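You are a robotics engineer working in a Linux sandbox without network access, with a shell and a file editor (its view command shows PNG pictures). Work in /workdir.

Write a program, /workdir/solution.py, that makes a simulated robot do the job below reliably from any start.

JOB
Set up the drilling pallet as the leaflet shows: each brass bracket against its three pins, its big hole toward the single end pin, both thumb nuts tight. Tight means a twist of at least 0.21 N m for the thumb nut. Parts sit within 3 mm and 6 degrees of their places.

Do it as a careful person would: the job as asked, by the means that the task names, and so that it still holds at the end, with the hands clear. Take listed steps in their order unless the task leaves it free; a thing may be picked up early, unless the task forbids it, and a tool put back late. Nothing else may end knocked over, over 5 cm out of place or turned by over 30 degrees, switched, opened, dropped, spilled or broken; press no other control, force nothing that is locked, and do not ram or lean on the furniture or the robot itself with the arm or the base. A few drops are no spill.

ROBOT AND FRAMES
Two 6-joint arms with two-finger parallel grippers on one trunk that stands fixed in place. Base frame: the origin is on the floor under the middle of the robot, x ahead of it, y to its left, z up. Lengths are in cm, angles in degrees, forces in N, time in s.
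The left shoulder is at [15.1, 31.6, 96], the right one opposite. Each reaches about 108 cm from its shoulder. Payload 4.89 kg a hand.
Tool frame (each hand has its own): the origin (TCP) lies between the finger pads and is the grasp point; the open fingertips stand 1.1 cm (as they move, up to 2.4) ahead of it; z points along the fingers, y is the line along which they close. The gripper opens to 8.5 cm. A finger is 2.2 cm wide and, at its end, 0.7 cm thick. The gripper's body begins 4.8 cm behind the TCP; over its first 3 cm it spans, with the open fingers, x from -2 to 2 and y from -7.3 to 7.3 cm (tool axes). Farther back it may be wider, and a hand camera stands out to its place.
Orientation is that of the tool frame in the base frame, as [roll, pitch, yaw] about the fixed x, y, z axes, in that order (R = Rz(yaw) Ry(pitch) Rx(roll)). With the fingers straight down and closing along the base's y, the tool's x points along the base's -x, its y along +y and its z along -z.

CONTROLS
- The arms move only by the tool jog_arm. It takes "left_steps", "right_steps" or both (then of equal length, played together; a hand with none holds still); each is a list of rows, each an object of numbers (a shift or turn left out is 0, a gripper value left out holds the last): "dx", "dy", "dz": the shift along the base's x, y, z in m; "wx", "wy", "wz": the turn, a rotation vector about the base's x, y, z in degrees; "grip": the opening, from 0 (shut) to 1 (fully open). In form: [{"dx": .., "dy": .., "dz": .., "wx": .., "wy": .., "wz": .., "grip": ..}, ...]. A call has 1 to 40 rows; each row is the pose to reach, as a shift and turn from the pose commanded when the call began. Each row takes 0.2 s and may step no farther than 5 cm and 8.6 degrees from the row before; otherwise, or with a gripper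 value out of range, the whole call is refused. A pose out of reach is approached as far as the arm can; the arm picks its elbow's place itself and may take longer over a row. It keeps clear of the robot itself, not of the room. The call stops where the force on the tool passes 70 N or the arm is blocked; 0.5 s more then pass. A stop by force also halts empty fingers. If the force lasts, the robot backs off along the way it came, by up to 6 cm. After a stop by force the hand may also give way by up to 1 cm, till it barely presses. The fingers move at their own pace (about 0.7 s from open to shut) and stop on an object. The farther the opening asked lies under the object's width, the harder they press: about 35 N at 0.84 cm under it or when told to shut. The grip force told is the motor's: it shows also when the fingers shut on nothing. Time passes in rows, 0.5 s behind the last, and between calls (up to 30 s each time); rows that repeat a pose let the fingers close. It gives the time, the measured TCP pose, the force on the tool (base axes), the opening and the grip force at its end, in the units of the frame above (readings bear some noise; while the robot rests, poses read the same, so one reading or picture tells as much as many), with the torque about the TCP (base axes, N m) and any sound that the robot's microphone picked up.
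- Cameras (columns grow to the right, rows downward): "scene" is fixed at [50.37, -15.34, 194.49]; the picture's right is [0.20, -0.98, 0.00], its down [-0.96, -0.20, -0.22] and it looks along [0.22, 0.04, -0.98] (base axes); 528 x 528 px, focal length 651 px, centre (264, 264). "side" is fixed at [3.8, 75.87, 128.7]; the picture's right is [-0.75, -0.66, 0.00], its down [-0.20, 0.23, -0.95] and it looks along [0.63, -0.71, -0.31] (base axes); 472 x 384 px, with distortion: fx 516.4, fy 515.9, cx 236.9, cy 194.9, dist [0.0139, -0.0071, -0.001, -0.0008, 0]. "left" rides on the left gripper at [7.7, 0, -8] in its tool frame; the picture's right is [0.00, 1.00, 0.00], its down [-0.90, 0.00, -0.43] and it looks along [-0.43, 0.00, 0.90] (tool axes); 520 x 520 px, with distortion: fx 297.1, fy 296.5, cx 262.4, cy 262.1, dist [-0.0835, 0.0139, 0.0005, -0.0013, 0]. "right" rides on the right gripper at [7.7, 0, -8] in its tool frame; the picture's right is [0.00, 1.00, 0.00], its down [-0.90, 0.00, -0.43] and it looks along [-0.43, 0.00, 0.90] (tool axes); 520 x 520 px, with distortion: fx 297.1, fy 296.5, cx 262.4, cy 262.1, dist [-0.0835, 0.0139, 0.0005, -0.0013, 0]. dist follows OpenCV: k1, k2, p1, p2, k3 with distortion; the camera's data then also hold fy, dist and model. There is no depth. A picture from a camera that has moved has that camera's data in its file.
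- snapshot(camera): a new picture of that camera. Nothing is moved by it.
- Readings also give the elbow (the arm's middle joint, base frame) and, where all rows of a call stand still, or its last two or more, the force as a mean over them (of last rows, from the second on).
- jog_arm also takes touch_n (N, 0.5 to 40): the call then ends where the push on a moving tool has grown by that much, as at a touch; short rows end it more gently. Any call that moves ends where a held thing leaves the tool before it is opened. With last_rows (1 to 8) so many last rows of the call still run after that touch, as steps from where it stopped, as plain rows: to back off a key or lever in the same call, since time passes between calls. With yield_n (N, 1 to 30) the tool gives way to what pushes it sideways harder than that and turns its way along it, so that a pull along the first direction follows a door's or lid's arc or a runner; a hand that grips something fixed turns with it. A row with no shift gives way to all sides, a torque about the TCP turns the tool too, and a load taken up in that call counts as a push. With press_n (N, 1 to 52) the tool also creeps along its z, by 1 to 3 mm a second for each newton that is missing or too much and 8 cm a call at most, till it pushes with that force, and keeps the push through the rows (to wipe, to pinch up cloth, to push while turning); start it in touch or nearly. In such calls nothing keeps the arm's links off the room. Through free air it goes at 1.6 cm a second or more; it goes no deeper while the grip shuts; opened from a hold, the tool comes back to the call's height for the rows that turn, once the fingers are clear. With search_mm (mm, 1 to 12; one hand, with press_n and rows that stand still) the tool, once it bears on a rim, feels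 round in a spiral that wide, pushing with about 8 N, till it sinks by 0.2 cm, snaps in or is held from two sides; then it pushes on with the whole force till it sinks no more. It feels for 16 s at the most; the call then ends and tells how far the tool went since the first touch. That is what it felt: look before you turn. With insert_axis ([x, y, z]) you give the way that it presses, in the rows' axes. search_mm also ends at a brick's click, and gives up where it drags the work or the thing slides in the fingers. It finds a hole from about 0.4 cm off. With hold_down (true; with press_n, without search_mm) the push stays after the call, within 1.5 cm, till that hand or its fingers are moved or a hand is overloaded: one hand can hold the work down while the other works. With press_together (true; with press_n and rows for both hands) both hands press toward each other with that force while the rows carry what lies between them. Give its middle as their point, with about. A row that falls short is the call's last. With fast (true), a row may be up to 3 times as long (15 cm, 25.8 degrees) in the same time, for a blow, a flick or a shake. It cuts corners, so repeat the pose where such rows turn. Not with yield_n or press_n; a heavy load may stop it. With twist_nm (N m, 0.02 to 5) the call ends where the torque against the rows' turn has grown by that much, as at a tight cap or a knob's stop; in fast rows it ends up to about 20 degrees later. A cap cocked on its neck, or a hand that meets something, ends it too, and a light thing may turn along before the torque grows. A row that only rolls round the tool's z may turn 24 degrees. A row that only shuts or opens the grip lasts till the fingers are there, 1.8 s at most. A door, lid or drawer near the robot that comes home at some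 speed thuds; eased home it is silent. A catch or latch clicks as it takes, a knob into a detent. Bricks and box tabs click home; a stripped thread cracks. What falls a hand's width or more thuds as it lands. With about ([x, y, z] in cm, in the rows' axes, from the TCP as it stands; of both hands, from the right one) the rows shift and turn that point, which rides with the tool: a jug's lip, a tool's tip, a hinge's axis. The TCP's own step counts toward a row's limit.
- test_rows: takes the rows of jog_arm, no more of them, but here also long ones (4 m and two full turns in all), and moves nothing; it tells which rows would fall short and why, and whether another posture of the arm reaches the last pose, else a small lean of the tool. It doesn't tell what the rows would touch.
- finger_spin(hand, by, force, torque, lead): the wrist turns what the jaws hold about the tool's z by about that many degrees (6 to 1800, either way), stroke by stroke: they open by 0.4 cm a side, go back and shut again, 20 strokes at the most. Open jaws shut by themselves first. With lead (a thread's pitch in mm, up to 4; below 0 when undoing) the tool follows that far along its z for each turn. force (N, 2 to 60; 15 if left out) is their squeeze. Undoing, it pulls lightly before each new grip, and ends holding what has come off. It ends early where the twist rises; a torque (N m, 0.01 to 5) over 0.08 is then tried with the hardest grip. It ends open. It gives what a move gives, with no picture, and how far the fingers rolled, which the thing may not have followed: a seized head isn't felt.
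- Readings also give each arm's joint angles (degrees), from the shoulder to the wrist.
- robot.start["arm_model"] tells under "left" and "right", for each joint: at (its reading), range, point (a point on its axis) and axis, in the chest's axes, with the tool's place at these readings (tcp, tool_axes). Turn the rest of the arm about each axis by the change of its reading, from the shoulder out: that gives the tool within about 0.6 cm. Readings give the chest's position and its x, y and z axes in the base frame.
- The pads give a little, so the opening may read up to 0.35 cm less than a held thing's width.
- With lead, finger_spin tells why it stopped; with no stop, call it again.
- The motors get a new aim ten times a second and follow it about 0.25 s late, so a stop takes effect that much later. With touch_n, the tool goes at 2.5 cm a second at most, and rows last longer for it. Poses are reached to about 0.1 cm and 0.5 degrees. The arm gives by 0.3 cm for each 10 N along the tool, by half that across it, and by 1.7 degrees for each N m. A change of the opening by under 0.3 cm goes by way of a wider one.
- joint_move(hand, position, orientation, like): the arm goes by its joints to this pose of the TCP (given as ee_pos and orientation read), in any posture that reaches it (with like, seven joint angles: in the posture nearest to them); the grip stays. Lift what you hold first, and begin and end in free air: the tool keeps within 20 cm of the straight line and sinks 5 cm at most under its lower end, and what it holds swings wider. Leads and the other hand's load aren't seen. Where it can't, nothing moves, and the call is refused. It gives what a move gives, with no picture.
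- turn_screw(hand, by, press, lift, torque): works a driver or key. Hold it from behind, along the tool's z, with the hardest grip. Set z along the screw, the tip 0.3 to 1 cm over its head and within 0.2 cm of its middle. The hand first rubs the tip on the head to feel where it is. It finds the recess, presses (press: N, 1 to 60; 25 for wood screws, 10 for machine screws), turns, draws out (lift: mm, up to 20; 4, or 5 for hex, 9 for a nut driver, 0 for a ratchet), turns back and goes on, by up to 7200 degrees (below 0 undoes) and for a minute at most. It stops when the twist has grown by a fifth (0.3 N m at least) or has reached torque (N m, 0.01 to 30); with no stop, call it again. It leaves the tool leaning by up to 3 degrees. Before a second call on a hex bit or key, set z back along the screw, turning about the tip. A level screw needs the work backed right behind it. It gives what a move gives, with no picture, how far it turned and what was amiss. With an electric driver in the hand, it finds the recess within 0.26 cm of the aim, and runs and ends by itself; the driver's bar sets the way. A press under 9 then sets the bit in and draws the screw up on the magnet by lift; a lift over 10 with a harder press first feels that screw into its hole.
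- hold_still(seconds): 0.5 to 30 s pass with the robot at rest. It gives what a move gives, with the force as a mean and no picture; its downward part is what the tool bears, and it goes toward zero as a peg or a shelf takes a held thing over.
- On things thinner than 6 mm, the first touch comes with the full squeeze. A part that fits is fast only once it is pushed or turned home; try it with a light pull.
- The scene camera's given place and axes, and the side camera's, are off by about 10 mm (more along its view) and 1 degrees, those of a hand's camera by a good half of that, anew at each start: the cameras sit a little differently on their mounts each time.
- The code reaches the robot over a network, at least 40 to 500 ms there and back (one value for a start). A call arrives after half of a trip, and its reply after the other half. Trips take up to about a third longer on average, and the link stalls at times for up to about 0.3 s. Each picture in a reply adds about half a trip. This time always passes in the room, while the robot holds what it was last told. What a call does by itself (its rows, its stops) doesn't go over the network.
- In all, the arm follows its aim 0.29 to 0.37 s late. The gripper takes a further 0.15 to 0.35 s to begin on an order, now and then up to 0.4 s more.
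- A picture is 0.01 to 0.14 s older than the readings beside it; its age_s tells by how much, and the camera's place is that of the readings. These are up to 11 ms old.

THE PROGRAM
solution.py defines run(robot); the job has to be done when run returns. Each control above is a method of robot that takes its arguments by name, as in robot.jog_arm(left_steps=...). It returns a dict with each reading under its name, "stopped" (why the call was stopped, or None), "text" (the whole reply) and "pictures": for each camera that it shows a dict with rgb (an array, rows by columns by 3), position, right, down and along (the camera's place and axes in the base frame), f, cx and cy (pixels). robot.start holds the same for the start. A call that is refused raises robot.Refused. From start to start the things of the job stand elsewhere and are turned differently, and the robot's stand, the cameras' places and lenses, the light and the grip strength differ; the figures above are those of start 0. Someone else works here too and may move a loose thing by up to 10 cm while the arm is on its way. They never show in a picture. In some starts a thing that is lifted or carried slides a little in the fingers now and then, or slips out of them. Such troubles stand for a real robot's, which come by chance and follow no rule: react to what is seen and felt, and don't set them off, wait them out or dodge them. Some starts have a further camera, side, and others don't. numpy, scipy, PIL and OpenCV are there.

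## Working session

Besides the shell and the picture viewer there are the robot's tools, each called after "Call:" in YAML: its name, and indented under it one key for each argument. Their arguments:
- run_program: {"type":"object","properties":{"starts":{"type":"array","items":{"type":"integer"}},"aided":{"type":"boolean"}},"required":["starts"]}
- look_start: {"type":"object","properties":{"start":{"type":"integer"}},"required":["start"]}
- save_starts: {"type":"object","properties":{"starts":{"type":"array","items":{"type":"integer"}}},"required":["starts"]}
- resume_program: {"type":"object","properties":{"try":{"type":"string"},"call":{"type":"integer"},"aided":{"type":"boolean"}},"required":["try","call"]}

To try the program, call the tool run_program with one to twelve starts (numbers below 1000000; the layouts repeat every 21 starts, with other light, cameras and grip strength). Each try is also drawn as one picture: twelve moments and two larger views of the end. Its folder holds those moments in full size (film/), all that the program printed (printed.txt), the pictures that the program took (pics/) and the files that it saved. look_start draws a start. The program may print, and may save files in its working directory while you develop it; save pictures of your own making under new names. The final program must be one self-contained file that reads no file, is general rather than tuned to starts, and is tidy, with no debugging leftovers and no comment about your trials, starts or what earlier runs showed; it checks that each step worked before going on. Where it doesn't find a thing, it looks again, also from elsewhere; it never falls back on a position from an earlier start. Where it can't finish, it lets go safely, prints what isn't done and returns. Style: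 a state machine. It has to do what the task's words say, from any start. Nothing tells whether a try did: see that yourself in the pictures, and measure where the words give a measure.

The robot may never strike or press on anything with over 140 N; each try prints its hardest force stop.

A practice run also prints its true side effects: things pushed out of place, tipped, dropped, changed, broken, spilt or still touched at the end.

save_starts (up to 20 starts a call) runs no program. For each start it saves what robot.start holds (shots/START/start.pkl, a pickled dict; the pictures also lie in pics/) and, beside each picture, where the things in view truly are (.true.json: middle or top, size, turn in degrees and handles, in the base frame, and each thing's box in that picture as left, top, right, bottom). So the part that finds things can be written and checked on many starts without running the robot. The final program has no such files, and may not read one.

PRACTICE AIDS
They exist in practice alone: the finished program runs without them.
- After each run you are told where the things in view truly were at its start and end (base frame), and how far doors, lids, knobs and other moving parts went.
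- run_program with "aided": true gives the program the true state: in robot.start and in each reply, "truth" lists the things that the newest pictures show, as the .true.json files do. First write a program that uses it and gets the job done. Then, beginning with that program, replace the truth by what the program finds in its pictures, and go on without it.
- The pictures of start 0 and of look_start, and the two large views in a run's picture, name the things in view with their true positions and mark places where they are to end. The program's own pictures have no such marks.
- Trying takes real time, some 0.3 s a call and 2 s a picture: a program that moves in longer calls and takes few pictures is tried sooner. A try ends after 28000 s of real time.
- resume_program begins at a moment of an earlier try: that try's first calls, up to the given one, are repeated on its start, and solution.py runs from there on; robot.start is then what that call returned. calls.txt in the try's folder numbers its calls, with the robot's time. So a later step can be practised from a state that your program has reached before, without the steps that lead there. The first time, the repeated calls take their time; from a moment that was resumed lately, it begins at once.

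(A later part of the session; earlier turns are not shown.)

```bash
cd /workdir; cat src/f_job.py
```

```text
# ---------------------------------------------------------------- the job

USUAL_BENCH_HEIGHT = 75
TIGHT, FIRM = 0.25, 0.36  # N m: the twist that a nut must take, and the most that it is given
MOST_TROUBLES = 8  # in a row, with no seat filled between them
MOST_SPINS = 6


class Job:
    """Each state is a method that does one step, checks it, and returns the next state."""

    def __init__(self, robot):
        self.robot = robot
        self.arms = [Arm(robot, "right"), Arm(robot, "left")]
        self.bench = self.scene_pose = None
        self.views = []
        self.part = self.seat = self.carry = None
        self.held = None  # the pose of the part in the tool's frame
        self.failed = []  # the poses of the tool in which a grasp did not work
        self.troubles = self.spins = 0

    # ---- helpers

    def overview(self):
        view = View(self.robot.snapshot(camera="scene")["pictures"]["scene"])
        if self.scene_pose is not None:
            view.pose = self.scene_pose
        return view

    def park(self, arm):
        if norm((arm.pose - arm.home)[:3, 3]) > 1:
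            relief = self.bench.relief() if self.bench else Relief(arm.home[:3, 3], USUAL_BENCH_HEIGHT, [])
            arm.travel(arm.home, relief)

    def use(self, arm):
        """Makes way for an arm to work."""
        for other in self.arms:
            if other is not arm:
                self.park(other)
        self.arm = arm
        if not arm.calibrated:
            self.calibrate(arm)

    def calibrate(self, arm):
        """Looks at the pallet's bushes from several sides, to learn how the hand's camera sits
        and where the pallet is."""
        bench, shots = self.bench, []
        relief, pallet = bench.relief(), bench.pallet

        def wish(poses, toward):
            if not shots:
                return slant(toward) / 30
            gaps = [norm((poses - tool)[:, :3, :3] * (1, 0, 2.5), axis=(1, 2)) for _, tool, _ in shots]
            return -1.5 * np.min(gaps, axis=0) + ramp(slant(toward), 40, 55)

        for distance in (36, 26, 26, 26, 26):
            arm.travel(viewpoint(arm, relief, pallet[:3, 3], distance, wish)[1], relief, FULL_OPENING)
            view = arm.look()
            bushes = bush_pixels(view, pallet, 2.5 if shots else 7)
            if len(bushes) >= (1 if shots else 4):
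                shots.append((view, arm.pose, bushes))
                arm.mount, pallet, _ = adjusted(shots, arm.mount, pallet)
        shots = [(view, tool, bush_pixels(view, pallet, 1) or bushes) for view, tool, bushes in shots]
        if len(shots) < 4:
            raise Trouble("the pallet's bushes are not to be seen")
        arm.mount, pallet, error = adjusted(shots, arm.mount, pallet)
        trace("calibrated", arm.side, [len(s[2]) for s in shots], error, pallet)
        if error > 0.5:
            raise Trouble("the views of the pallet disagree")
        if any(other.calibrated for other in self.arms):
            arm.bias = (bench.pallet - pallet)[:3, 3]
        else:
            bench.pallet = pallet
        for view, tool, _ in shots:
            view.pose = shift(*arm.bias) @ tool @ arm.mount
            self.views.append(view)
        arm.calibrated = True

    def look_at(self, place, distance, wish, without=None):
        """Takes a close view of a place with the hand that is best able to, if either is."""
        relief = self.bench.relief(without)
        choices = {arm: viewpoint(arm, relief, place, distance, wish) for arm in self.arms}
        arm = min(self.arms, key=lambda arm: choices[arm][0] + (arm is not self.arm))
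        if np.isinf(choices[arm][0]):
            return []
        self.use(arm)
        arm.travel(choices[arm][1], self.bench.relief(), FULL_OPENING)
        self.views = self.views[-11:] + [arm.look()]
        return [self.views[-1].copy()]

    def look_again(self, place, views, distance=23, without=None):
        """Takes a view of a place from another side than the given views."""
        def wish(poses, toward):
            likeness = [toward @ unit(view.eye - place) for view in views]
            return abs(slant(toward) - 28) / 15 + 6 * np.max(likeness, axis=0) if views else slant(toward) / 15

        return self.look_at(place, distance, wish, without)

    def views_of(self, place, half):
        """The nearest of the recent views that show a place and its surroundings."""
        points = place + lattice((-half, -half, -1), (half, half, 2), 3).reshape(-1, 3)
        good = [view for view in self.views if view.shows(view.project(points)).mean() > 0.9
                and slant(unit(view.eye - place)) < 55 and norm(view.eye - place) < 42]
        return [view.copy() for view in sorted(good, key=lambda view: norm(view.eye - place))[:3]]

    def views_round(self, area):
        """Close views of an area from above and from two sides."""
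        views = [view.copy() for view in self.views if norm(placed(view.pose, 25 * Z) - area) < 3][:3]
        for _ in range(3 - len(views)):
            views += self.look_again(area, views, 25)
        return views

    def can_wait(self, part):
        """Whether a part may lie where it is until its turn: not if it has fallen on something,
        nor if the parts that go on the pallet before it would bar the way to it."""
        bench = self.bench
        if not (part.can_wait or part.racked) and lies_flat(part, bench.level):
            before = list(takewhile(lambda seat: seat.kind is not part.kind, bench.open_seats))
            now, later = (grasping_cost(self.arms, bench.relief(part, seats=seats), part.kind, part.pose)
                          for seats in ([], before))
            part.can_wait = later <= now + SET_DOWN_COST
        return part.can_wait or part.racked

    def plan(self, part, seat):
        """Plans the next carry of a part toward a seat. Tells whether there is one."""
        bench = self.bench
        self.part, self.seat, self.spins = part, seat, 0
        self.carry = next_carry(self.arms, bench.relief(part), part.kind, part.pose,
                                seat and bench.pallet @ seat.place, bench.free_place(part), self.failed)
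        trace("CARRY", part.kind, self.carry.cost, part.pose, *([self.carry.arm.side, self.carry.seats, self.carry.width, self.carry.end, "tool", self.carry.start @ self.carry.grasp, self.carry.end @ self.carry.grasp] if self.carry.arm else []))
        return self.carry.arm is not None

    def holding(self):
        return self.held is not None and abs(self.arm.opening - self.carry.width) < 0.4

    def height(self):
        """How far the held part is above where it is to be left, unless it has slid."""
        return (self.arm.pose @ self.held - self.carry.end)[2, 3]

    def guided(self):
        """Whether the held part is stopped to both sides, as it is in a hole."""
        arm = self.arm
        middle = arm.pose
        stopped = all(arm.slide(way * middle[:3, 1], 0.08, touch_n=3) for way in (0.4, -0.6))
        arm.jog([middle] * 2)
        return stopped

    def seat_fit(self, seat, views, rises=(0,)):
        """How a part is seen to lie in or near a seat, or at one of these heights over it."""
        pose = self.bench.pallet @ seat.place
        blockers = self.bench.around(pose[:3, 3], seat)
        return best_of(found_near(views, seat.kind.shape, shift(z=rise) @ pose, 0.3, blockers=blockers)
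                       for rise in rises if views)

    def lift(self, height):
        """Raises the held part gently, and leaves it if it is stuck."""
        if self.arm.slide(height * Z, 0.4, touch_n=2 * TOUCH):
            stuck = self.holding()
            self.let_go()
            raise Trouble(f"the {self.part.kind.name} {'is stuck' if stuck else 'slipped'}")

    def let_go(self):
        self.arm.grip(self.arm.opening + OPEN_TO_LEAVE)
        self.held = None
        self.arm.slide(HOVER * Z)

    # ---- states: finding things

    def find_pallet(self):
        for arm in self.arms:
            self.park(arm)
            arm.calibrated, arm.bias = False, np.zeros(3)
        view = self.overview()
        fit = found_slab(view, PALLET, "white", USUAL_BENCH_HEIGHT + PALLET_HEIGHT)
        if fit.score < 0.3:
            raise Trouble("the pallet is not to be seen")
        self.bench = Bench(fit.pose)
        self.bench.survey(view)
        for arm in self.arms:
            self.use(arm)
        view.pose = self.scene_pose = aligned(view, fit.pose, self.bench.pallet)
        self.bench.clutter = []
        self.bench.survey(view)
        return self.take_stock

    def survey(self):
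        for arm in self.arms:
            self.park(arm)
        self.views = []
        self.bench.survey(self.overview())
        return self.take_stock

    def take_stock(self):
        """Decides what has yet to be looked at before the next part can be moved."""
        bench = self.bench
        if not bench.rack_known:
            return self.read_rack
        if bench.missing() and bench.spots:
            return self.identify
        bench.clutter, bench.spots = bench.clutter + bench.spots, []
        if not bench.pallet_known:
            return self.inspect
        return self.search if bench.missing() and bench.searches else self.choose

    def read_rack(self):
        bench = self.bench
        views = self.look_at(placed(bench.rack, RACK.middle), 25,
                             lambda poses, toward: abs(slant(toward) - 30) / 5 + 5 * abs(toward @ bench.rack[:3, 0]))
        if not views:
            raise Trouble("the rack is out of reach")
        bench.read_rack(views[0])
        return self.take_stock

    def identify(self):
        """Finds out what lies at one of the spots, from as many sides as that takes."""
        bench = self.bench
        spot = min(bench.spots, key=lambda spot: (-spot.looks, norm(spot.middle - bench.middle)))
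        views = self.views_of(spot.middle, 3)
        tumbled = self.part is not None or spot.looks > 1
        kind, fit = bench.guess(spot, views if len(views) > tumbled else [], tumbled)
        sure = fit.score > (CERTAIN if tumbled else SURE)
        if sure and kind is BRACKETS:
            other = refined(views, BRACKET, fit.pose @ turn(180 * Z), SLIDING, bench.around(spot.middle))
            fit, other = sorted([fit, other], key=lambda way: -way.holes)
            sure = fit.holes > other.holes + 0.25
        trace("spot", spot.middle, len(views), kind, fit)
        if sure:
            bench.spots.remove(spot)
            bench.note(kind, fit.pose)
        elif spot.looks == 3:
            bench.spots.remove(spot)
            bench.clutter.append(spot)
            bench.searches[0][0].insert(0, spot.middle)
        elif kind is BRACKETS and fit.score > CERTAIN:
            self.look_at(spot.middle, 22, lambda poses, toward: 6 * ramp(abs(toward @ fit.pose[:3, 1]), 0.65, 0), spot)
        else:
            self.look_again(spot.middle, views, 22 if views else 28, spot)
        spot.looks += 1
        return self.take_stock

    def inspect(self):
        """Looks whether a part has fallen into its seat, or a bracket has been knocked from its own."""
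        bench = self.bench
        due = [seat for seat in bench.open_seats if seat.kind is bench.open_seats[0].kind]
        for station, seat in product(bench.stations, bench.seats):
            if norm(station - (bench.pallet @ seat.place)[:3, 3]) > AREA_HALF:
                continue
            if seat in due and seat.kind in bench.missing():
                views = self.views_round(station)
                fit = self.seat_fit(seat, views[1:], steps(0, NUTS.entry * (seat.kind is NUTS), 0.25))
                trace("inspected", seat.kind, fit, apart(seat.kind.shape, fit.pose, bench.pallet @ seat.place))
                if fit.score > LIKELY:
                    bench.note(seat.kind, fit.pose)
            elif seat.kind is BRACKETS and seat.filled:
                fit = self.seat_fit(seat, self.views_round(station))
                trace("inspected", seat.kind, fit, apart(seat.kind.shape, fit.pose, bench.pallet @ seat.place))
                if fit.edges < POSSIBLE or not bench.sits(seat, fit.pose):
                    for upper in bench.fitted_near(station):
                        if upper.lies_on(seat):
                            bench.vacate(upper)
                    seat.filled = seat not in bench.fitted_near(station)
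        bench.pallet_known = True
        return self.take_stock

    def search(self):
        """Searches some areas for a missing part, however it may lie."""
        bench, kind, best = self.bench, None, Fit(shift())
        areas, enough = bench.searches[0]
        for area in areas:
            views = self.views_round(area)
            for missing in bench.missing() if len(views) > 1 else []:
                fit = bench.stray(missing, area, views)
                trace("stray", area, missing, fit, placed(fit.pose, missing.shape.middle))
                if fit.score > best.score:
                    kind, best = missing, fit
            if best.score > CERTAIN:
                break
        if best.score > enough:
            bench.note(kind, best.pose)
        else:
            bench.searches.pop(0)
        return self.take_stock

    # ---- states: moving a part

    def choose(self):
        """Picks the next seat in the leaflet's order and a part for it. What cannot wait where it
        lies is first put in a free place."""
        bench = self.bench
        if not bench.open_seats:
            return self.finish
        urgent = sorted((part for part in bench.parts if not self.can_wait(part)), key=lambda part: -part.middle[2])
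        if any(self.plan(part, None) for part in urgent):
            return self.approach
        for part in urgent:
            barring = bench.fitted_near(part.middle)
            if barring and grasping_cost(self.arms, bench.relief(part, *barring), part.kind, part.pose) < np.inf:
                bench.vacate(barring[-1])
                return self.choose
        kind = bench.open_seats[0].kind
        seats = sorted((seat for seat in bench.open_seats if seat.kind is kind),
                       key=lambda seat: (bench.pallet @ seat.place)[1, 3])
        parts = sorted((part for part in bench.parts if part.kind is kind),
                       key=lambda part: (not part.started, part.racked, part.middle[1]))
        if any(self.plan(part, part.started or seat) for part, seat in product(parts, seats)):
            return self.approach
        self.troubles += MOST_TROUBLES // 2
        raise Trouble(f"no {kind.name} can be {'grasped' if parts else 'found'}")

    def approach(self):
        """Goes over the part and looks where exactly it lies. For one that has tumbled, the views
        in which it was found count as well."""
        part, carry = self.part, self.carry
        just_seen = self.views_of(part.middle, 1) if self.troubles else []
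        self.use(carry.arm)
        self.views = []
        self.arm.travel(shift(z=HOVER) @ carry.start @ carry.grasp, self.bench.relief(), carry.width + OPEN_TO_TAKE)
        self.bench.parts.remove(part)
        views = [self.arm.look()] + (just_seen if abs(part.pose[2, 2]) < 0.9 else [])
        fit = found_near(views, part.kind.shape, carry.start, 0.5, blockers=self.bench.around(part.middle))
        trace("aim", fit, apart(part.kind.shape, fit.pose, carry.start))
        if fit.edges > LIKELY:
            carry.start = fit.pose
        elif not just_seen:
            raise Trouble(f"the {part.kind.name} is not where it was")
        return self.take

    def take(self):
        """Lines the fingers up just over the part, lowers them round it and shuts them."""
        arm, carry, kind = self.arm, self.carry, self.part.kind
        target = carry.start @ carry.grasp
        self.failed.append(target)
        fingers = placed(target, hand(carry.width, carry.width)[0].corners)
        depth = placed(carry.start, kind.shape.corners)[:, 2].max() - fingers[:, 2].min()
        for goal, sag in ((shift(z=depth + 0.4) @ target, 0.3), (target, 0.12)):
            if arm.sink(goal):
                break
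            arm.settle(goal, slack=min(0.15, (FULL_OPENING - carry.width) / 5), sag=sag)
        if (arm.pose - target)[2, 3] > 0.3:
            raise Trouble(f"the fingers met something beside the {kind.name}")
        error = inv(target) @ arm.pose
        arm.grip(0)
        self.held = inv(carry.grasp @ shift(*error[:3, 3] * (1, 0, 1)) @ turn(turn_of(error) * Y))
        if not self.holding():
            raise Trouble(f"the fingers missed the {kind.name}")
        if self.part.started:
            return self.tighten
        if not lies_flat(self.part, self.bench.level):
            self.lift(1.5)
        self.failed.pop()
        return self.bring

    def bring(self):
        """Carries the part over its place."""
        arm, carry, kind = self.arm, self.carry, self.part.kind
        relief, target = self.bench.relief(), carry.end @ inv(self.held)
        room = relief.hand_room(target[None], carry.width, carry.width, 1.5)[0]
        over = shift(z=CARRY_HEIGHT + max(kind.entry * carry.seats, -room)) @ target
        arm.travel(over, relief, load=placed(self.held, kind.shape.skin[::3]))
        if not self.holding():
            raise Trouble(f"the {kind.name} slipped")
        return self.insert if carry.seats else self.set_down

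    def set_down(self):
        """Leaves the part on the bench and looks how it lies."""
        arm, carry, kind = self.arm, self.carry, self.part.kind
        arm.sink(shift(z=-0.6) @ carry.end @ inv(self.held))
        self.let_go()
        self.views = [arm.look()]
        fit = found_near(self.views, kind.shape, carry.end, 0.5, blockers=self.bench.around(carry.end[:3, 3]))
        trace("set down", fit, apart(kind.shape, fit.pose, carry.end))
        if self.seat is None or fit.score < SURE:
            return self.survey
        self.bench.note(kind, fit.pose)
        return self.choose

    def insert(self):
        """Lowers the part into its seat, feeling for the way in where it catches. A part that has
        slid in the fingers comes to rest with the hand that much higher."""
        arm, carry, kind = self.arm, self.carry, self.part.kind
        aside = shift(-0.2, -0.2) if kind is BRACKETS else shift()
        over = shift(z=kind.entry + 0.3) @ carry.end @ aside @ inv(self.held)
        if arm.sink(over):
            over[2, 3] = arm.pose[2, 3] + 0.4
            arm.jog([over] * 2)
        arm.settle(over, self.held[:3, 3], 0.07)
        trace("over", (arm.pose @ self.held - carry.end)[:3, 3])
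        arm.slide(-(self.height() + 0.6) * Z, 0.3, touch_n=TOUCH)
        trace("in", (arm.pose @ self.held - carry.end)[:3, 3])
        if not self.holding():
            raise Trouble(f"the {kind.name} slipped")
        if kind is NUTS:
            return self.tighten
        if kind is BRACKETS:
            return self.push_home
        if self.height() > max(0.5, kind.entry - 0.9):
            arm.jog([arm.pose] * 3, search_mm=4, **PRESS_DOWN)
            trace("SEARCHED", (arm.pose @ self.held - carry.end)[:3, 3])
        if self.height() > 0.5 and kind in (BLOCKS, STRAPS):
            arm.jog([arm.pose @ self.held @ turn(angle * Z) @ inv(self.held)
                     for angle in 4 * np.sin(np.radians(range(0, 361, 15)))], **PRESS_DOWN)
            arm.slide(-(self.height() + 0.3) * Z, 0.3, touch_n=3)
            trace("WIGGLED", (arm.pose @ self.held - carry.end)[:3, 3])
        if self.holding() and (self.height() < 0.6 or kind in (PINS, POSTS) and self.guided()):
            return self.release
        raise Trouble(f"the {kind.name} does not go in")

    def push_home(self):
        """Eases the bracket off its block, moves it against the two side pins and then against the
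        end pin, and sets it down there."""
        arm = self.arm
        arm.slide(0.2 * Z)
        for axis in (1, 0):
            stopped = arm.slide(0.8 * self.carry.end[:3, axis], 0.06, touch_n=4)
            trace("pushed", (inv(self.carry.end) @ self.arm.pose @ self.held)[:3, 3])
            if not stopped:
                raise Trouble("the bracket does not meet its pins")
        arm.slide(-0.7 * Z, 0.15, touch_n=TOUCH)
        trace("pushed", (inv(self.carry.end) @ self.arm.pose @ self.held)[:3, 3])
        return self.release

    def tighten(self):
        """Runs the nut down by some turns. Once it is tight it gets a firmer twist, and if the
        fingers slide round it in that, it must prove tight again."""
        arm = self.arm
        self.spins += 1
        arm.jog([arm.pose] * 3, press_n=5)
        self.seat.slack = not (arm.spin(900, TIGHT) and (arm.spin(180, FIRM) or arm.spin(90, TIGHT)))
        trace("spun", self.height(), self.seat.slack)
        if not self.seat.slack or self.spins == MOST_SPINS:
            return self.gauge_nut
        arm.settle(shift(z=np.clip(self.height(), 0.25, NUTS.entry)) @ self.carry.end @ self.carry.grasp, slack=0.1)
        arm.grip(0)
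        if not self.holding():
            raise Trouble("the thumb nut has come off")
        return self.tighten

    def gauge_nut(self):
        """Feels with the fingertips whether the nut is down on its washer."""
        arm, opening = self.arm, 0.5
        arm.slide(3 * Z)
        arm.grip(opening)
        top = placed(self.carry.end, NUT.corners[:, 2].max() * Z)
        arm.sink(shift(*(top - 0.8 * Z)) @ attitude_of(arm.pose) @ shift(z=-tip_ahead(opening)))
        proud = placed(arm.pose, hand(opening, opening)[0].corners)[:, 2].min() - top[2]
        trace("gauged", proud)
        if proud < -0.45:
            raise Trouble("the thumb nut has come off")
        return self.release if proud < 0.25 else self.unscrew

    def unscrew(self):
        """Takes a nut that binds or will not run down off its stud again."""
        arm = self.arm
        arm.slide(Z)
        arm.grip(self.carry.width + 1.5)
        arm.sink(shift(z=0.4) @ self.carry.end @ self.carry.grasp)
        for _ in range(2):
            if not self.holding():
                arm.spin(-1800, 2 * FIRM)
        raise Trouble("the thumb nut does not run down")

    def release(self):
        """Lets go, backs off and looks whether the part lies in its seat."""
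        seat = self.seat
        self.let_go()
        views = [self.arm.look()]
        fit = self.seat_fit(seat, views)
        if fit.score < SURE or not self.bench.sits(seat, fit.pose):
            fit = self.seat_fit(seat, views + self.look_again(fit.pose[:3, 3], views))
        trace("left", fit, apart(seat.kind.shape, fit.pose, self.bench.pallet @ seat.place))
        if fit.score < LIKELY or not self.bench.sits(seat, fit.pose):
            raise Trouble(f"the {seat.kind.name} is not in its place")
        seat.filled, self.troubles, self.failed = True, 0, []
        return self.choose

    # ---- states: after a trouble, and the end

    def recover(self):
        """Frees the hand, and has the bench looked over anew."""
        arm, bench = self.arm, self.bench
        self.troubles += 1
        if self.troubles > MOST_TROUBLES:
            return self.finish if self.troubles < MOST_TROUBLES + 3 else self.report
        if self.scene_pose is None:
            return self.find_pallet
        bench.pallet_known = False
        bench.rack_known &= not {PINS, WASHERS} & set(bench.missing())
        if not self.holding():
            self.let_go()
            return self.survey
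        self.lift(3)
        self.seat, self.carry.seats = None, False
        self.carry.end = put_down_pose(arm, bench.relief(), self.part.kind.shape, self.held, bench.free_place(self.part))
        return self.bring

    def finish(self):
        if self.holding():
            self.arm.sink(shift(z=self.bench.level - self.arm.pose[2, 3]) @ self.arm.pose)
        if self.held is not None:
            self.let_go()
        for arm in self.arms:
            self.park(arm)
        return self.report

    def report(self):
        if self.bench is None:
            print("Not done: the pallet was not found.")
        elif self.bench.open_seats:
            print("Not done:", ", ".join(seat.kind.name for seat in self.bench.open_seats))
        elif any(seat.slack for seat in self.bench.seats):
            print("Not done: a thumb nut is down on its washer, but was not felt to be tight.")
        else:
            print("Done: the pallet is set up and both thumb nuts are tight.")


def run(robot):
    job = Job(robot)
    state = job.find_pallet
    while state:
        try:
            state = state()
        except (Trouble, robot.Refused) as trouble:
            print(f"Trouble: {trouble}")
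            state = job.recover
```

```bash
cd /workdir; dev/lg 22 21 421 428 330; echo; dev/lg 22 21 452 458 330; echo;  dev/lg 22 21 637 644 330
```

```text
421 1093s   .snap right
421 1093s stray [100.4  -12.74  75.11] washer <(100.85,-12.88,74.11 y-0.0 t0.0) e0.84 h0.56 c0.65 v1.00 S0.93> [100.85 -12.88  74.31]
421 1093s CARRY washer 9.44 (100.85,-12.88,74.11 y-0.0 t0.0) right True 2.30 (89.47,-18.32,81.71 y104.9 t0.0) tool (100.75,-12.93,76.86 y30.0 t160.0) (89.50,-18.43,84.46 y104.9 t160.0)
422 1102s   .jog_ r 18  [100.80 -12.95 81.91] F [0.00 0.50 -0.20] T [0.00 0.02 -0.01] o 3.06  
423 1102s   .snap right
423 1102s aim <(100.92,-12.93,74.11 y30.0 t0.0) e1.00 h0.98 c0.88 v1.00 S1.00> 0.09
424 1106s   .jog_ r 11 {touch_n: 6} [100.84 -12.97 77.49] F [0.00 -0.30 0.60] T [0.00 -0.02 0.02] o 3.06  
425 1108s   .jog_ r 4 {touch_n: 6} [100.73 -13.02 76.89] F [1.10 -0.60 0.90] T [-0.02 0.00 0.00] o 3.06  
426 1109s   .jog_ r 1  [100.74 -13.01 77.01] F [-0.30 -0.10 2.70] T [-0.01 -0.03 0.00] o 0.00  
426 1109s !! TROUBLE the fingers missed the washer
427 1111s   .jog_ r 1  [100.74 -13.04 77.04] F [0.10 -0.10 0.80] T [0.02 0.05 0.01] o 0.40 ST 1 : the held thing left the tool
428 1112s   .jog_ r 4  [100.77 -13.03 82.01] F [0.20 0.10 -0.80] T [0.01 0.03 0.01] o 0.40  

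452 1174s   .snap right
452 1174s stray [100.52 -12.63  75.11] washer <(100.85,-12.72,74.11 y-7.0 t0.0) e0.84 h0.60 c0.66 v1.00 S0.94> [100.86 -12.72  74.31]
452 1174s CARRY washer 10.86 (100.85,-12.72,74.11 y-7.0 t0.0) right True 2.30 (89.47,-18.32,81.71 y104.9 t0.0) tool (100.69,-12.93,76.86 y53.0 t155.0) (89.54,-18.58,84.46 y104.9 t155.0)
453 1186s   .jog_ r 28  [100.70 -12.94 81.84] F [0.30 0.00 -0.20] T [0.01 0.00 -0.01] o 3.08  
454 1186s   .snap right
454 1186s aim <(100.95,-12.76,74.11 y53.0 t0.0) e0.99 h0.96 c0.84 v1.00 S0.99> 0.11
455 1190s   .jog_ r 11 {touch_n: 6} [100.76 -12.91 77.57] F [-0.10 -0.80 -0.70] T [0.01 0.03 0.01] o 3.08  
456 1192s   .jog_ r 4 {touch_n: 6} [100.83 -12.99 76.88] F [-0.70 0.70 0.00] T [-0.02 0.02 -0.02] o 3.08  
457 1193s   .jog_ r 1  [100.86 -13.02 77.02] F [0.40 0.20 3.40] T [-0.04 -0.03 0.00] o 0.00  
457 1193s !! TROUBLE the fingers missed the washer
458 1199s   .jog_ r 1  [100.78 -12.94 77.01] F [-0.70 0.00 5.90] T [-0.01 -0.03 0.00] o 0.27  

637 1662s   .snap right
637 1662s stray [103.61 -19.22  75.11] washer <(104.05,-19.34,74.11 y0.0 t0.0) e0.84 h0.67 c0.69 v1.00 S0.96> [104.06 -19.34  74.31]
637 1662s CARRY washer 11.54 (104.05,-19.34,74.11 y0.0 t0.0) right True 2.30 (89.47,-18.32,81.71 y-0.1 t0.0) tool (103.78,-19.81,76.82 y-120.0 t145.0) (88.93,-18.32,84.42 y179.9 t145.0)
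638 1669s   .jog_ r 9  [103.79 -19.81 81.85] F [-0.40 -0.40 0.20] T [0.02 0.01 -0.01] o 3.09  
639 1669s   .snap right
639 1669s aim <(103.97,-19.44,74.11 y60.0 t0.0) e0.73 h0.48 c0.80 v1.00 S0.73> 0.13
640 1673s   .jog_ r 11 {touch_n: 6} [103.69 -19.88 77.51] F [-0.60 -0.40 0.30] T [0.02 0.01 -0.02] o 3.09  
641 1675s   .jog_ r 4 {touch_n: 6} [103.68 -19.88 76.73] F [-0.10 -0.60 -0.10] T [0.01 0.02 0.02] o 3.09  
642 1676s   .jog_ r 1  [103.68 -19.88 76.73] F [-0.70 0.60 -0.10] T [0.04 0.02 -0.01] o 2.12  
643 1680s   .jog_ r 11  [88.97 -18.43 87.30] F [0.60 -0.20 -0.40] T [0.03 0.03 0.02] o 2.12  
644 1682s   .jog_ r 6 {touch_n: 6} [88.99 -18.30 85.73] F [-0.30 0.20 0.20] T [-0.02 0.02 0.01] o 2.12  
644 1682s over [0.04 0.02 1.4 ]
```

```bash
cd /workdir; cat src/c_arm.py src/d_plan.py
```

```text
# ---------------------------------------------------------------- the hand and the room it needs

FULL_OPENING = 8.5
PAD_HALF, PAD_LENGTH = 1.1, 3.75
DOWN = turn(180 * Y)


def tip_ahead(opening):
    """How far the fingertips stand ahead of the TCP; they swing forward as they shut."""
    return np.sqrt(5.75 ** 2 - (opening / 2 - 0.57) ** 2) - 3.3


@lru_cache(maxsize=None)
def hand(narrow, wide):
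    """The fingers, knuckles and body in the tool frame, as the opening goes from narrow to wide."""
    tip, inner, outer = tip_ahead(narrow), narrow / 2, wide / 2
    fingers = [box(both(half), (s * inner, s * (outer + thick)), (tip - 4.0, tip - short))
               for s in (1, -1) for half, thick, short in ((PAD_HALF, 0.75, 0), (0.75, 1.3, 0.65))]
    knuckles = [box(both(half), (s * (inner + near), s * min(outer + far, 7.5)), (tip - back, tip - front))
                for s in (1, -1) for half, near, far, front, back in (
                    (1.35, 0.4, 3.1, 4.0, 5.5), (1.95, 0, 1.3, 3.9, 7.0),
                    (1.35, -inner / 2, 3.9, 5.5, 7.0), (1.95, -inner, 5.3, 7.0, 11.0))]
    body = [box(both(3.0), both(3.8), (-9, -4.8)), box((-5.3, 4.5), both(4.5), (-30, -8.5)),
            box((4.5, 10.3), both(1.6), (-12, -7.8))]
    return Shape("black", fingers, pitch=0.45), Shape("black", knuckles, pitch=0.8), Shape("black", body, pitch=2.2)


class Relief:
    """A height map of the bench with what stands on it, as (shape, pose) pairs."""
    PITCH = 0.1
    HALF = np.array([45, 70])

    def __init__(self, centre, level, things):
        self.level, self.low = level, centre[:2] - self.HALF
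        self.size = (2 * self.HALF / self.PITCH).astype(int)
        self.maps = {0: np.full(self.size, level, np.float32)}
        for shape, pose in things:
            for solid in shape.solids:
                self.add(solid, pose)

    def cells(self, points):
        return np.round((points[..., :2] - self.low) / self.PITCH).astype(int).clip(0, self.size - 1)

    def add(self, solid, pose):
        cells = self.cells(placed(pose, solid.corners))
        low, high = cells.min(0), cells.max(0)
        planes = solid.planes @ inv(pose)
        beyond = (self.low + lattice(low, high, 1) * self.PITCH) @ planes[:, :2].T + planes[:, 3]
        up = planes[:, 2] >= 0
        top = (-beyond[..., up] / (planes[up, 2] + 1e-9)).min(-1)
        foot = (-beyond[..., ~up] / (planes[~up, 2] - 1e-9)).max(-1)
        patch = self.maps[0][low[0]:high[0] + 1, low[1]:high[1] + 1]
        np.maximum(patch, top, out=patch, where=top > foot, casting="unsafe")

    def heights(self, points, margin=0):
        """The greatest height within the margin round each point."""
        reach = round(margin / self.PITCH)
        if reach not in self.maps:
            self.maps[reach] = cv2.dilate(self.maps[0], disc(reach))
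        cells = self.cells(points)
        return self.maps[reach][cells[..., 0], cells[..., 1]]

    def room(self, poses, points, margin):
        """How far a body made of these points could sink from each pose."""
        rooms = [np.zeros(0)]
        for first in range(0, len(poses), 500):
            some = poses[first:first + 500]
            there = points @ some[:, :3, :3].transpose(0, 2, 1) + some[:, None, :3, 3]
            rooms.append((there[..., 2] - self.heights(there, margin)).min(1))
        return np.concatenate(rooms)

    def hand_room(self, poses, narrow, wide, margin=0.1):
        """How far the hand could sink from each pose of the tool."""
        fingers, knuckles, body = hand(round(narrow, 1), round(min(wide, FULL_OPENING), 1))
        return np.minimum.reduce([self.room(poses, fingers.skin, margin),
                                  self.room(poses, knuckles.skin, margin) - 0.2,
                                  self.room(poses, body.skin, 1.5) - 0.7])


# ---------------------------------------------------------------- the arms

HAND_LENGTH, WRIST_LINK, SIDE_OFFSET, FULL_STRETCH = 24.2, 9.97, 13.33, 81.2
WRIST_ROLL = 173
WRIST_HEIGHT, WRIST_RADIUS = 12, 4.5
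CARRY_HEIGHT = 1.8
TOUCH = 6
PRESS_DOWN = {"press_n": 8, "insert_axis": [0, 0, -1]}
THREAD_PITCH_MM = 1.25


class Trouble(Exception):
    """A step did not work."""


class Arm:
    def __init__(self, robot, side):
        self.robot, self.side = robot, side
        self.inward = 1 if side == "right" else -1
        self.shoulder = np.add(robot.start["chest position"], robot.start["arm_model"][side]["point"][0])
        self.home = shift(42, -46 * self.inward, 100) @ DOWN
        self.bias = np.zeros(3)
        self.reply = robot.start
        self.mount = inv(self.pose) @ told_pose(robot.start["pictures"][side])
        self.calibrated = False

    def reading(self, name):
        return self.reply[f"{self.side}_{name}"]

    @property
    def pose(self):
        pose = shift(*(self.bias + self.reading("ee_pos")))
        pose[:3, :3] = Rotation.from_euler("xyz", self.reading("orientation"), degrees=True).as_matrix()
        return pose

    @property
    def opening(self):
        return self.reading("opening")

    def wrist(self, places, directions):
        """For places of the TCP and directions of the fingers: the way from the shoulder to the
        end of the forearm, and the direction of the link that follows it."""
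        centre = places - HAND_LENGTH * directions - self.shoulder
        offset = self.inward * SIDE_OFFSET
        swing = np.radians(heading(centre)) - np.arcsin((offset / norm(centre[..., :2], axis=-1)).clip(-1, 1))
        across = np.stack([-np.sin(swing), np.cos(swing), 0 * swing], -1)
        link = unit(np.cross(directions, across))
        return centre - WRIST_LINK * link - offset * across, link

    def roll(self, poses):
        """The angle of the last joint."""
        link = self.wrist(poses[..., :3, 3], poses[..., :3, 2])[1]
        return -heading(np.einsum("...i,...ij->...j", -link, poses[..., :3, :3]))

    def strain(self, poses, relief, lift=0.0):
        """How awkward each pose is, with a lift from it; infinite where it is out of reach or
        the wrist has no room."""
        places, directions = poses[:, :3, 3], poses[:, :3, 2]
        (low, link), (high, _) = (self.wrist(places + rise * Z, directions) for rise in (0, lift))
        spare = FULL_STRETCH - np.maximum(norm(low, axis=1), norm(high, axis=1))
        roll = abs(self.roll(poses)) / WRIST_ROLL
        forearm, knee = self.shoulder + low, places - HAND_LENGTH * directions - WRIST_LINK * link
        underside = np.array([knee + along * link + WRIST_RADIUS * directions for along in (-4, 0, 5)]
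                             + [knee + share * (forearm - knee) - WRIST_RADIUS * Z for share in (0.4, 0.8, 1.2)])
        possible = ((spare > 0) & (roll < 1) & (forearm[:, 2] > relief.level + WRIST_HEIGHT)
                    & (underside[..., 2] > relief.heights(underside, 3) + 0.5).all(0))
        return np.where(possible, 0.5 * roll ** 2 + 0.5 * ramp(spare, 2, 0) + ramp(roll, 0.95, 1), np.inf)

    def jog(self, poses, opening=None, **options):
        """Leads the tool through the poses. Tells whether something stopped it."""
        start, rows = self.pose, []
        for pose in rows_along([start, poses[0]], 4.8, 8.4)[:-1] + list(poses):
            change = np.r_[(pose - start)[:3, 3] / 100, turn_of(pose @ inv(start))].round(6)
            rows.append(dict(zip(("dx", "dy", "dz", "wx", "wy", "wz"), change.tolist())))
            if opening is not None:
                rows[-1]["grip"] = float(np.clip(opening / FULL_OPENING, 0, 1))
        self.reply = self.robot.jog_arm(**{f"{self.side}_steps": rows}, **options)
        return self.reply["stopped"] is not None

    def grip(self, opening):
        self.jog([self.pose], opening)

    def slide(self, way, step=2.0, **options):
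        """Moves straight without turning. Tells whether something stopped it."""
        shares = steps(0, 1, max(step / max(norm(way), step), 1 / 38))[1:]
        return self.jog([shift(*(share * way)) @ self.pose for share in [*shares, 1]], **options)

    def sink(self, target):
        """Lines up over the target and goes down to it, ready to stop at a touch."""
        height = max((self.pose - target)[2, 3], 0.1)
        rises = steps(0, height, max(0.5, height / 30))[::-1]
        return self.jog([shift(z=rise) @ target for rise in [*rises, 0]], touch_n=TOUCH)

    def line(self, target):
        """Closely spaced poses up to the target, the way round that the last joint allows."""
        ends = np.array([self.pose, target])
        rolls = self.roll(ends)
        length = max(norm((ends[1] - ends[0])[:3, 3]), 20 * norm((ends[1] - ends[0])[:3, 2]), np.ptp(rolls) / 4, 1)
        share = steps(0, 1, 0.5 / length)
        blend = np.c_[1 - share, share]
        directions, places = unit(blend @ ends[:, :3, 2]), blend @ ends[:, :3, 3]
        places[:, :2] += HAND_LENGTH * (directions - blend @ ends[:, :3, 2])[:, :2]
        link = self.wrist(places, directions)[1]
        across = Rotation.from_rotvec(directions * (blend @ rolls)[:, None], degrees=True).apply(-link)
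        poses = np.tile(np.eye(4), (len(share), 1, 1))
        poses[:, :3] = np.stack([across, np.cross(directions, across), directions, places], -1)
        return poses

    def travel(self, target, relief, opening=None, load=None):
        """Goes to the target, over whatever is in the way. The load is given by points in the
        tool frame."""
        path = self.line(target)
        openings = sorted([self.opening, self.opening if opening is None else opening])
        room = relief.hand_room(path, *openings, margin=1.5)
        if load is not None:
            room = np.minimum(room, relief.room(path, load, 1.5))
        need = ndimage.maximum_filter1d(path[:, 2, 3] - room + (3.0 if load is None else CARRY_HEIGHT), 9)
        need = np.maximum(need, path[:, 2, 3])
        need = np.minimum(np.maximum.accumulate(need), np.maximum.accumulate(need[::-1])[::-1])
        index = np.arange(len(need))
        path[:, 2, 3] = (need - 0.6 * abs(index - index[:, None])).max(1)
        legs = [rows_along(leg, 4.5 if load is None else 3.0)
                for leg in ([self.pose, path[0]], path, [path[-1], target])]
        rows = [pose for leg in legs if leg for pose in leg + leg[-1:]]
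        for first in range(0, len(rows), 38):
            if self.jog(rows[first:first + 38], opening):
                raise Trouble(f"the {self.side} arm was {self.reply['stopped'].split(';')[0]}")
        if norm((self.pose - target)[:3, 3]) > 0.8 or norm(turn_of(target @ inv(self.pose))) > 3:
            raise Trouble(f"the {self.side} arm fell short")

    def settle(self, target, point=(0, 0, 0), slack=0.05, sag=0.3):
        """Makes up for small errors until a point of the tool is over its place at the target."""
        for _ in range(5):
            pose = self.pose
            turned = norm(turn_of(target @ inv(pose))) > 0.6
            error = placed(target, point) - placed(pose, point)
            if not turned and norm(error[:2]) < slack and abs(error[2]) < sag:
                return
            goal = target if turned else shift(*error) @ pose
            self.jog(rows_along([pose, goal], 1.5) + [goal])

    def spin(self, angle, torque):
        """Screws on what is between the fingers. Tells whether the twist rose to the torque."""
        self.reply = self.robot.finger_spin(hand=self.side, by=angle, force=20, torque=torque,
                                            lead=float(np.copysign(THREAD_PITCH_MM, angle)))
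        return "rose to the torque" in (self.reply["stopped"] or "")

    def look(self):
        view = View(self.robot.snapshot(camera=self.side)["pictures"][self.side])
        view.pose = self.pose @ self.mount
        fingers, knuckles, body = hand(*[round(self.opening, 1)] * 2)
        solids = fingers.solids + knuckles.solids + body.solids[:1]
        view.hidden[:] = view.silhouette([placed(self.pose, solid.corners) for solid in solids], 3)
        return view


def rows_along(path, step, angle=8.0):
    """Evenly spaced poses along a path, no farther apart than a row may go."""
    path = np.array(path)
    turns = Rotation.from_matrix(path[:, :3, :3])
    angles = np.degrees((turns[1:] * turns[:-1].inv()).magnitude())
    lengths = norm(np.diff(path[:, :3, 3], axis=0), axis=1)
    total = np.r_[0, np.cumsum(np.maximum(lengths / step, angles / angle) + 1e-9)]
    marks = steps(0, total[-1], 1)[1:]
    if total[-1] < 0.01:
        return []
    rows = np.tile(np.eye(4), (len(marks), 1, 1))
    rows[:, :3, :3] = Slerp(total, turns)(marks).as_matrix()
    rows[:, :3, 3] = np.column_stack([np.interp(marks, total, values) for values in path[:, :3, 3].T])
    return list(rows)


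# ---------------------------------------------------------------- planning a carry

STEEPEST = 60
HOVER = 5.0
SET_DOWN_COST = 5.0
OPEN_TO_TAKE, OPEN_TO_LEAVE = 0.8, 0.4


def fingertip_places(shape, faces, attitude):
    """Where the fingertips may lie to pinch these faces, and how poor a hold each place gives."""
    low, high = np.array([faces.xs, (0, 0), faces.zs]).T
    across, along = attitude[:3, 0], attitude[:3, 2]
    corners = np.array([(x, 0, z + 0.1) for x in steps(np.floor(low[0]) - 2, np.ceil(high[0]) + 2, 0.125)
                        for z in steps(np.floor(low[2]) - 2, np.ceil(high[2]), 0.25 if shape.radius > 2.5 else 0.125)])
    tips = corners + PAD_HALF * abs(across) * (-np.sign(along[0].round(6)), 0, 1)

    def covered(points, half, back, front):
        u, v = (points @ axis - (tips @ axis)[:, None] for axis in (across, along))
        return (abs(u) < half) & (v > back) & (v < front)

    squares = lattice(low + (0.05, 0, 0.05), high - (0.05, 0, 0.05), 0.1).reshape(-1, 3)
    touched = covered(squares, PAD_HALF, 1 - PAD_LENGTH, 0)
    area = np.maximum(touched.sum(1), 1)
    centres = touched @ squares / area[:, None]
    skin, middle = (placed(inv(faces.frame), points) for points in (shape.skin, shape.middle))
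    wider = skin[abs(skin[:, 1]) > faces.width / 2 + 0.05]
    scant = min(40, 0.6 * len(squares))
    good = ((area >= 0.6 * scant) & ~covered(skin[::5], 2.2, -20, -4.2).any(1)
            & ~covered(wider, PAD_HALF + 0.2, -20, 0.2).any(1))
    costs = (faces.cost + np.maximum(min(len(squares), 120) / area - 1, 0) + 0.4 * norm(centres - middle, axis=1)
             + abs((centres - tips) @ across) + 0.3 * abs((tips - centres) @ along - 0.8) + 5 * (area < scant))
    return tips[good], costs[good]


@lru_cache(maxsize=None)
def grasps(kind):
    """The ways to hold a part: poses of the tool in its frame, the widths held, and their costs."""
    poses, widths, costs = [], [], []
    for faces in kind.faces:
        known = np.zeros((0, 3, 3))
        for pitch, spin in product(sorted(np.r_[-165:-60:15, -60:60:5, 60:181:15], key=abs), (0, 180)):
            attitude = turn(pitch * Y) @ DOWN @ turn(spin * Z)
            if np.all(norm(known - (faces.frame @ attitude)[:3, :3], axis=(1, 2)) > 0.01):
                known = np.vstack([known, (kind.twins @ faces.frame @ attitude)[:, :3, :3]])
                for tip, cost in zip(*fingertip_places(kind.shape, faces, attitude)):
                    poses.append(faces.frame @ shift(*tip) @ attitude @ shift(z=-tip_ahead(faces.width)))
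                    widths.append(faces.width)
                    costs.append(cost)
    return np.array(poses), np.array(widths), np.array(costs)


class Access:
    """What it costs one arm to use each grasp on a part in a given pose."""

    def __init__(self, arm, relief, kind, pose, gap=OPEN_TO_TAKE, steepest=STEEPEST, failed=()):
        self.relief, self.gap = relief, gap
        self.grasps, self.widths, _ = grasps(kind)
        self.twins = pose @ kind.twins
        self.costs = np.full((len(self.grasps), len(self.twins)), np.inf, np.float32)
        self.checked = np.zeros(len(self.grasps), bool)
        for costs, twin in zip(self.costs.T, self.twins):
            leans = slant(-self.grasps[:, :3, 2] @ twin[:3, :3].T)
            rises = twin[2] @ self.grasps
            tips = rises[:, 3] + rises[:, 2] * tip_ahead(self.widths) - PAD_HALF * abs(rises[:, 0])
            fit = (leans < steepest + 0.1) & (abs(rises[:, 1]) < 0.6) & (tips > relief.level)
            tools, leans = twin @ self.grasps[fit], leans[fit]
            costs[fit] = arm.strain(tools, relief, HOVER) + (leans / 30) ** 2 + leans / 100 + 8 * abs(rises[fit, 1])
            for tool in failed:
                costs[fit] += 3 * ramp(norm((tools - tool) * (1, 1, 1, 0.3), axis=(1, 2)), 0.8, 0.2)

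    def check(self, numbers):
        """Adds the cost of lacking room to these grasps, and gives their costs."""
        new = numbers[~self.checked[numbers]]
        self.checked[new] = True
        for width in np.unique(self.widths[new]):
            alike = new[self.widths[new] == width]
            for margin, cost in ((0.1, np.inf), (0.3, 0.7), (0.6, 0.3)):
                row, twin = np.nonzero(np.isfinite(self.costs[alike]))
                tools = self.twins[twin] @ self.grasps[alike[row]]
                tight = self.relief.hand_room(tools, width, width + self.gap, margin) < 0.05
                self.costs[alike[row[tight]], twin[tight]] += cost
        return self.costs[numbers].min(1)

    def twin(self, number):
        return self.twins[self.costs[number].argmin()]


@dataclass
class Carry:
    """A way to take a part from the pose start and leave it in the pose end."""
    cost: float = np.inf
    arm: Arm = None
    grasp: np.ndarray = None
    width: float = 0.0
    start: np.ndarray = None
    end: np.ndarray = None
    seats: bool = False


def cheapest(carries):
    return min(carries, key=lambda carry: carry.cost, default=Carry())


def best_carry(kind, taking, leaving, extra=0.0):
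    """The best carry between two poses, whose accesses are given by arm."""
    poses, widths, costs = grasps(kind)
    best = Carry()
    for arm in [arm for arm in taking if arm in leaving]:
        take, leave = taking[arm], leaving[arm]
        bounds = extra + costs + take.costs.min(1) + leave.costs.min(1)
        order = np.argsort(bounds)
        for first in range(0, len(order), 30):
            some = order[first:first + 30]
            some = some[bounds[some] < best.cost]
            if not len(some):
                break
            totals = extra + costs[some] + leave.check(some)
            totals[np.isfinite(totals)] += take.check(some[np.isfinite(totals)])
            if totals.min() < best.cost:
                n = some[totals.argmin()]
                best = Carry(totals.min(), arm, poses[n], widths[n], take.twin(n), leave.twin(n))
    return best


def grasping_cost(arms, relief, kind, pose):
    access = {arm: Access(arm, relief, kind, pose) for arm in arms}
    return best_carry(kind, access, access).cost


def lying_at(shape, attitude, place):
    """The pose of a shape that lies in this attitude at a place on the bench."""
    return shift(*(place + resting_height(shape, attitude) * Z)) @ attitude @ shift(*-shape.middle)


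def next_carry(arms, relief, kind, pose, seat, place, failed):
    """The first carry on a part's way to its seat, or else to the free place. Where no one grasp
    serves for both ends, the way leads over the free place, to change the hand or the grasp or to
    turn the part over. Poses of the tool in which a grasp has failed are shunned."""
    def access(where, *limits, **options):
        return {arm: Access(arm, relief, kind, where, *limits, **options) for arm in arms}

    def stops_for(rests):
        return [access(lying_at(kind.shape, stance, place)) for rest in rests for stance in stances(kind, rest, 30)]

    def onward(start, goals):
        return cheapest(best_carry(kind, start, goal, cost) for cost, goal in goals)

    start, stops = access(pose, failed=failed), []
    if seat is None:
        return onward(start, [(SET_DOWN_COST * (rest is not UPRIGHT), stop)
                              for rest in kind.rests for stop in stops_for([rest])])
    goals = [(0.0, access(shift(z=kind.drop) @ seat, OPEN_TO_LEAVE, 10 if kind is NUTS else STEEPEST))]
    best = onward(start, goals)
    if best.arm:
        best.end, best.seats = shift(z=-kind.drop) @ best.end, True
    for rests in (kind.rests[:1], kind.rests[1:], []):
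        if best.cost < min([cost for cost, _ in goals], default=np.inf) + SET_DOWN_COST:
            break
        stops += stops_for(rests)
        goals = [(onward(stop, goals).cost + SET_DOWN_COST, stop) for stop in stops]
        goals = [(cost, stop) for cost, stop in goals if cost < np.inf]
        stops = [stop for stop in stops if all(stop is not goal for _, goal in goals)]
        best = cheapest([best, onward(start, goals)])
    return best


def put_down_pose(arm, relief, shape, held, place):
    """The pose in which a part, as it is held, is most easily put down at a place."""
    attitude = attitude_of(arm.pose @ held)
    poses = np.array([lying_at(shape, turn(yaw * Z) @ attitude, place) for yaw in range(0, 360, 15)])
    tools = poses @ inv(held)
    costs = (np.minimum(arm.strain(tools, relief, HOVER), 99) + norm(tools - arm.pose, axis=(1, 2)) / 10
             + 5 * (relief.hand_room(tools, arm.opening, arm.opening + OPEN_TO_LEAVE, 0.6) < -0.5))
    return poses[costs.argmin()]


@lru_cache(maxsize=None)
def view_attitudes():
    leans = [shift()] + [turn(lean * turn(way * Z)[:3, 0]) for lean in range(10, 51, 10) for way in range(0, 360, 20)]
    return np.array([lean @ turn(yaw * Z) @ DOWN for lean in leans for yaw in range(0, 360, 20)])


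def viewpoint(arm, relief, spot, distance, wish):
    """The cost and the pose of the tool at which its camera best looks at a spot. The wish
    gives costs for poses of the tool and for directions from the spot to the camera."""
    poses = shift(*spot) @ view_attitudes() @ shift(*-placed(arm.mount, distance * Z))
    toward = -(poses @ arm.mount)[:, :3, 2]
    sight = spot + toward[:, None] * steps(2.5, distance, 0.5)[:, None]
    costs = (arm.strain(poses, relief) + (slant(-poses[:, :3, 2]) / 60) ** 2 + wish(poses, toward)
             + abs(arm.roll(poses) - arm.roll(arm.pose)) / 400
             + 3 * (relief.heights(sight, 0.6) > sight[..., 2]).any(1))
    costs[slant(toward) > 55] = np.inf
    costs[np.isfinite(costs)] += np.where(
        relief.hand_room(poses[np.isfinite(costs)], 0, FULL_OPENING, 1.5) > 2, 0, np.inf)
    return costs.min(), poses[costs.argmin()]
```

```bash
cd /workdir; grep -n "WASHER\b\|WASHERS\|^NUT\b\|NUTS" src/a_geometry.py src/e_bench.py src/b_vision.py; ls runs/022_start21 | head -20; cat dev/lib.py | head -80; grep -n "washer" runs/022_start21/log.txt | grep == | sed -n 1,6p | cut -c1-400
```

```text
src/a_geometry.py:229:WASHER = Shape("black", [Cylinder(1.11, 0, 0.4)], [((0, 0, 0.4), 0.4, Z), ((0, 0, 0), 0.4, -Z)])
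src/a_geometry.py:230:NUT = Shape("steel", [Cylinder(0.74, 0, 1), Cylinder(1.45, 1, 1.8)],
src/a_geometry.py:296:WASHERS = Kind("washer", WASHER, [shift(STUD_X, 0, 5.4)], 1.1, 0.5,
src/a_geometry.py:297:               twins(WASHER, 24, True), [UPRIGHT],
src/a_geometry.py:299:NUTS = Kind("thumb nut", NUT, [shift(STUD_X, 0, 5.8)], 0.7, 0.0,
src/a_geometry.py:302:LEAFLET_ORDER = [PINS, BLOCKS, BRACKETS, POSTS, STRAPS, WASHERS, NUTS]
src/e_bench.py:148:            if kind is NUTS and norm(offset * (1, 1, 0.3)) < IN_PLACE and slant(pose[:3, 2]) < 12:
src/e_bench.py:162:        clamped = [np.sign(seat.place[0, 3]) for seat in self.seats if seat.filled and seat.kind is NUTS]
src/e_bench.py:176:                + [(WASHERS, self.rack @ shift(x, y, 2.6)) for x, y in RACK_PEGS])
calls.txt
dump.pkl
film
film.png
log.txt
pics
printed.txt
solution.py
import sys,time,glob; sys.path.insert(0,'/workdir/dev')
from util import *
for _f in sorted(glob.glob('/workdir/src/*.py')): exec(compile(open(_f).read(),_f,'exec'))
class Fake:
    def __init__(s,n): s.start=start(n)
KIND={'locating pin':PINS,'rest block':BLOCKS,'brass bracket':BRACKETS,'heel post':POSTS,'strap clamp':STRAPS,'thick washer':WASHERS}
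def true_parts(s):
    out=[]
    for t in truth(s):
        k=KIND[t['name']]
        out.append((k,shift(*t['centre'][:2],t['foot_top_z'][0])@turn((t['yaw']+{BLOCKS:90,BRACKETS:90,STRAPS:180}.get(k,0))*Z)))
    return out
def draw(v,things,zoom=1,crop=None,col=(0,255,0),im=None):
    if im is None: im=cv2.resize(v.rgb.astype(np.uint8),None,fx=zoom,fy=zoom,interpolation=cv2.INTER_CUBIC)
    for sh,p in things:
        for u in Trace(v,sh,p).pixels:
            u=np.round((u+.5)*zoom-.5).astype(int)
            if 0<=u[0]<im.shape[1] and 0<=u[1]<im.shape[0]: im[u[1],u[0]]=col
    return im
import io as _io
_h=open('/workdir/dev/hook.py').read()
exec(_h[_h.index('def _fmt'):_h.index('def trace')])
def trace(*a): print(*map(_fmt,a))
class _U(pickle.Unpickler):
    def persistent_load(s,k): return None if k=='robot' else globals()[k]
class Run:
    def __init__(s,n,st='*'):
        s.dir=glob.glob(f'/workdir/runs/{n:03d}_start{st}')[0];s.start=int(s.dir.split('start')[1].split('_')[0]);d=pickle.load(open(s.dir+'/dump.pkl','rb'))
        s.info={v['n']:v for v in d['views']};s.states=d['states']
        snaps=[int(l.split()[0]) for l in open(s.dir+'/log.txt') if '.snap' in l]
        fs=sorted(glob.glob(s.dir+'/pics/*.png'),key=lambda f:int(os.path.basename(f).split('_')[0]))
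        s.files=dict(zip(snaps,fs[len(fs)-len(snaps):]))
    def job(s,n=None,name=None):
        k=[k for k in s.states if (n is None or k[0]<=n) and name in(None,k[1])][-1]
        j=Job.__new__(Job);j.__dict__.update(_U(_io.BytesIO(s.states[k])).load());return j
    def view(s,n):
        v=View(loadpic(s.files[n]))
        if n in s.info:
            i=s.info[n];v.pose=i['pose'];f,k,b=hand(*[round(i['opening'],1)]*2)
            v.hidden[:]=v.silhouette([placed(i['tool'],x.corners) for x in f.solids+k.solids+b.solids[:1]],3)
        else: v.pose=s.job().scene_pose
        return v
    def scenes(s): return [n for n in s.files if n not in s.info]
fmt=_fmt
def true_bench(s):
    f=Fake(s);v=View(f.start['pictures']['scene'])
    b=Bench(found_slab(v,PALLET,'white',76.2).pose);b.survey(v)
    tp=true_parts(s)
    d=[(found_near([v],k.shape,p,3).pose-p)[:3,3] for k,p in tp if k in(BLOCKS,STRAPS,BRACKETS)]
    v.pose=shift(*-np.median(d,0))@v.pose
    b=Bench(found_slab(v,PALLET,'white',76.2).pose);b.survey(v)
    for k,p in tp: b.parts.append(Part(k,p,racked=k in(PINS,WASHERS) and p[2,3]>74.1))
    rest=[sp for sp in b.spots if all(norm((sp.middle-p.middle)[:2])>4 for p in b.parts)]
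    rest.sort(key=lambda sp:-found_near([v],NUT,shift(*sp.middle[:2],74),1).score)
    for sp in rest[:2]: b.parts.append(Part(NUTS,found_near([v],NUT,shift(*sp.middle[:2],74),1).pose))
    b.spots=[];b.clutter=[c for c in b.clutter if c.middle[1]>20]
    return b,[Arm(f,'right'),Arm(f,'left')]
def crop(v,things,at,half=3.2,size=300,plain=False):
    c=v.project(at);r=half*v.scale(at);z=size/2/r
    M=np.float32([[z,0,size/2-z*c[0]],[0,z,size/2-z*c[1]]])
    im=cv2.warpAffine((255*(v.rgb/255)**.7).astype(np.uint8),M,(size,size),flags=cv2.INTER_CUBIC)
    for sh,p in ([] if plain else things):
        for u in Trace(v,sh,p).pixels: cv2.circle(im,tuple(np.round(M@[*u,1]).astype(int).tolist()),1,(0,255,0),-1)
    return im
def sheet(ims,cols=5):
    ims=list(ims)+[0*ims[0]]*(-len(ims)%cols)
    cv2.imwrite('/workdir/v/a.png',np.vstack([np.hstack(ims[i:i+cols]) for i in range(0,len(ims),cols)])[...,::-1])
def label(im,t):
    cv2.putText(im,str(t),(4,16),0,.5,(255,0,0),2);return im
_NONE=None
```

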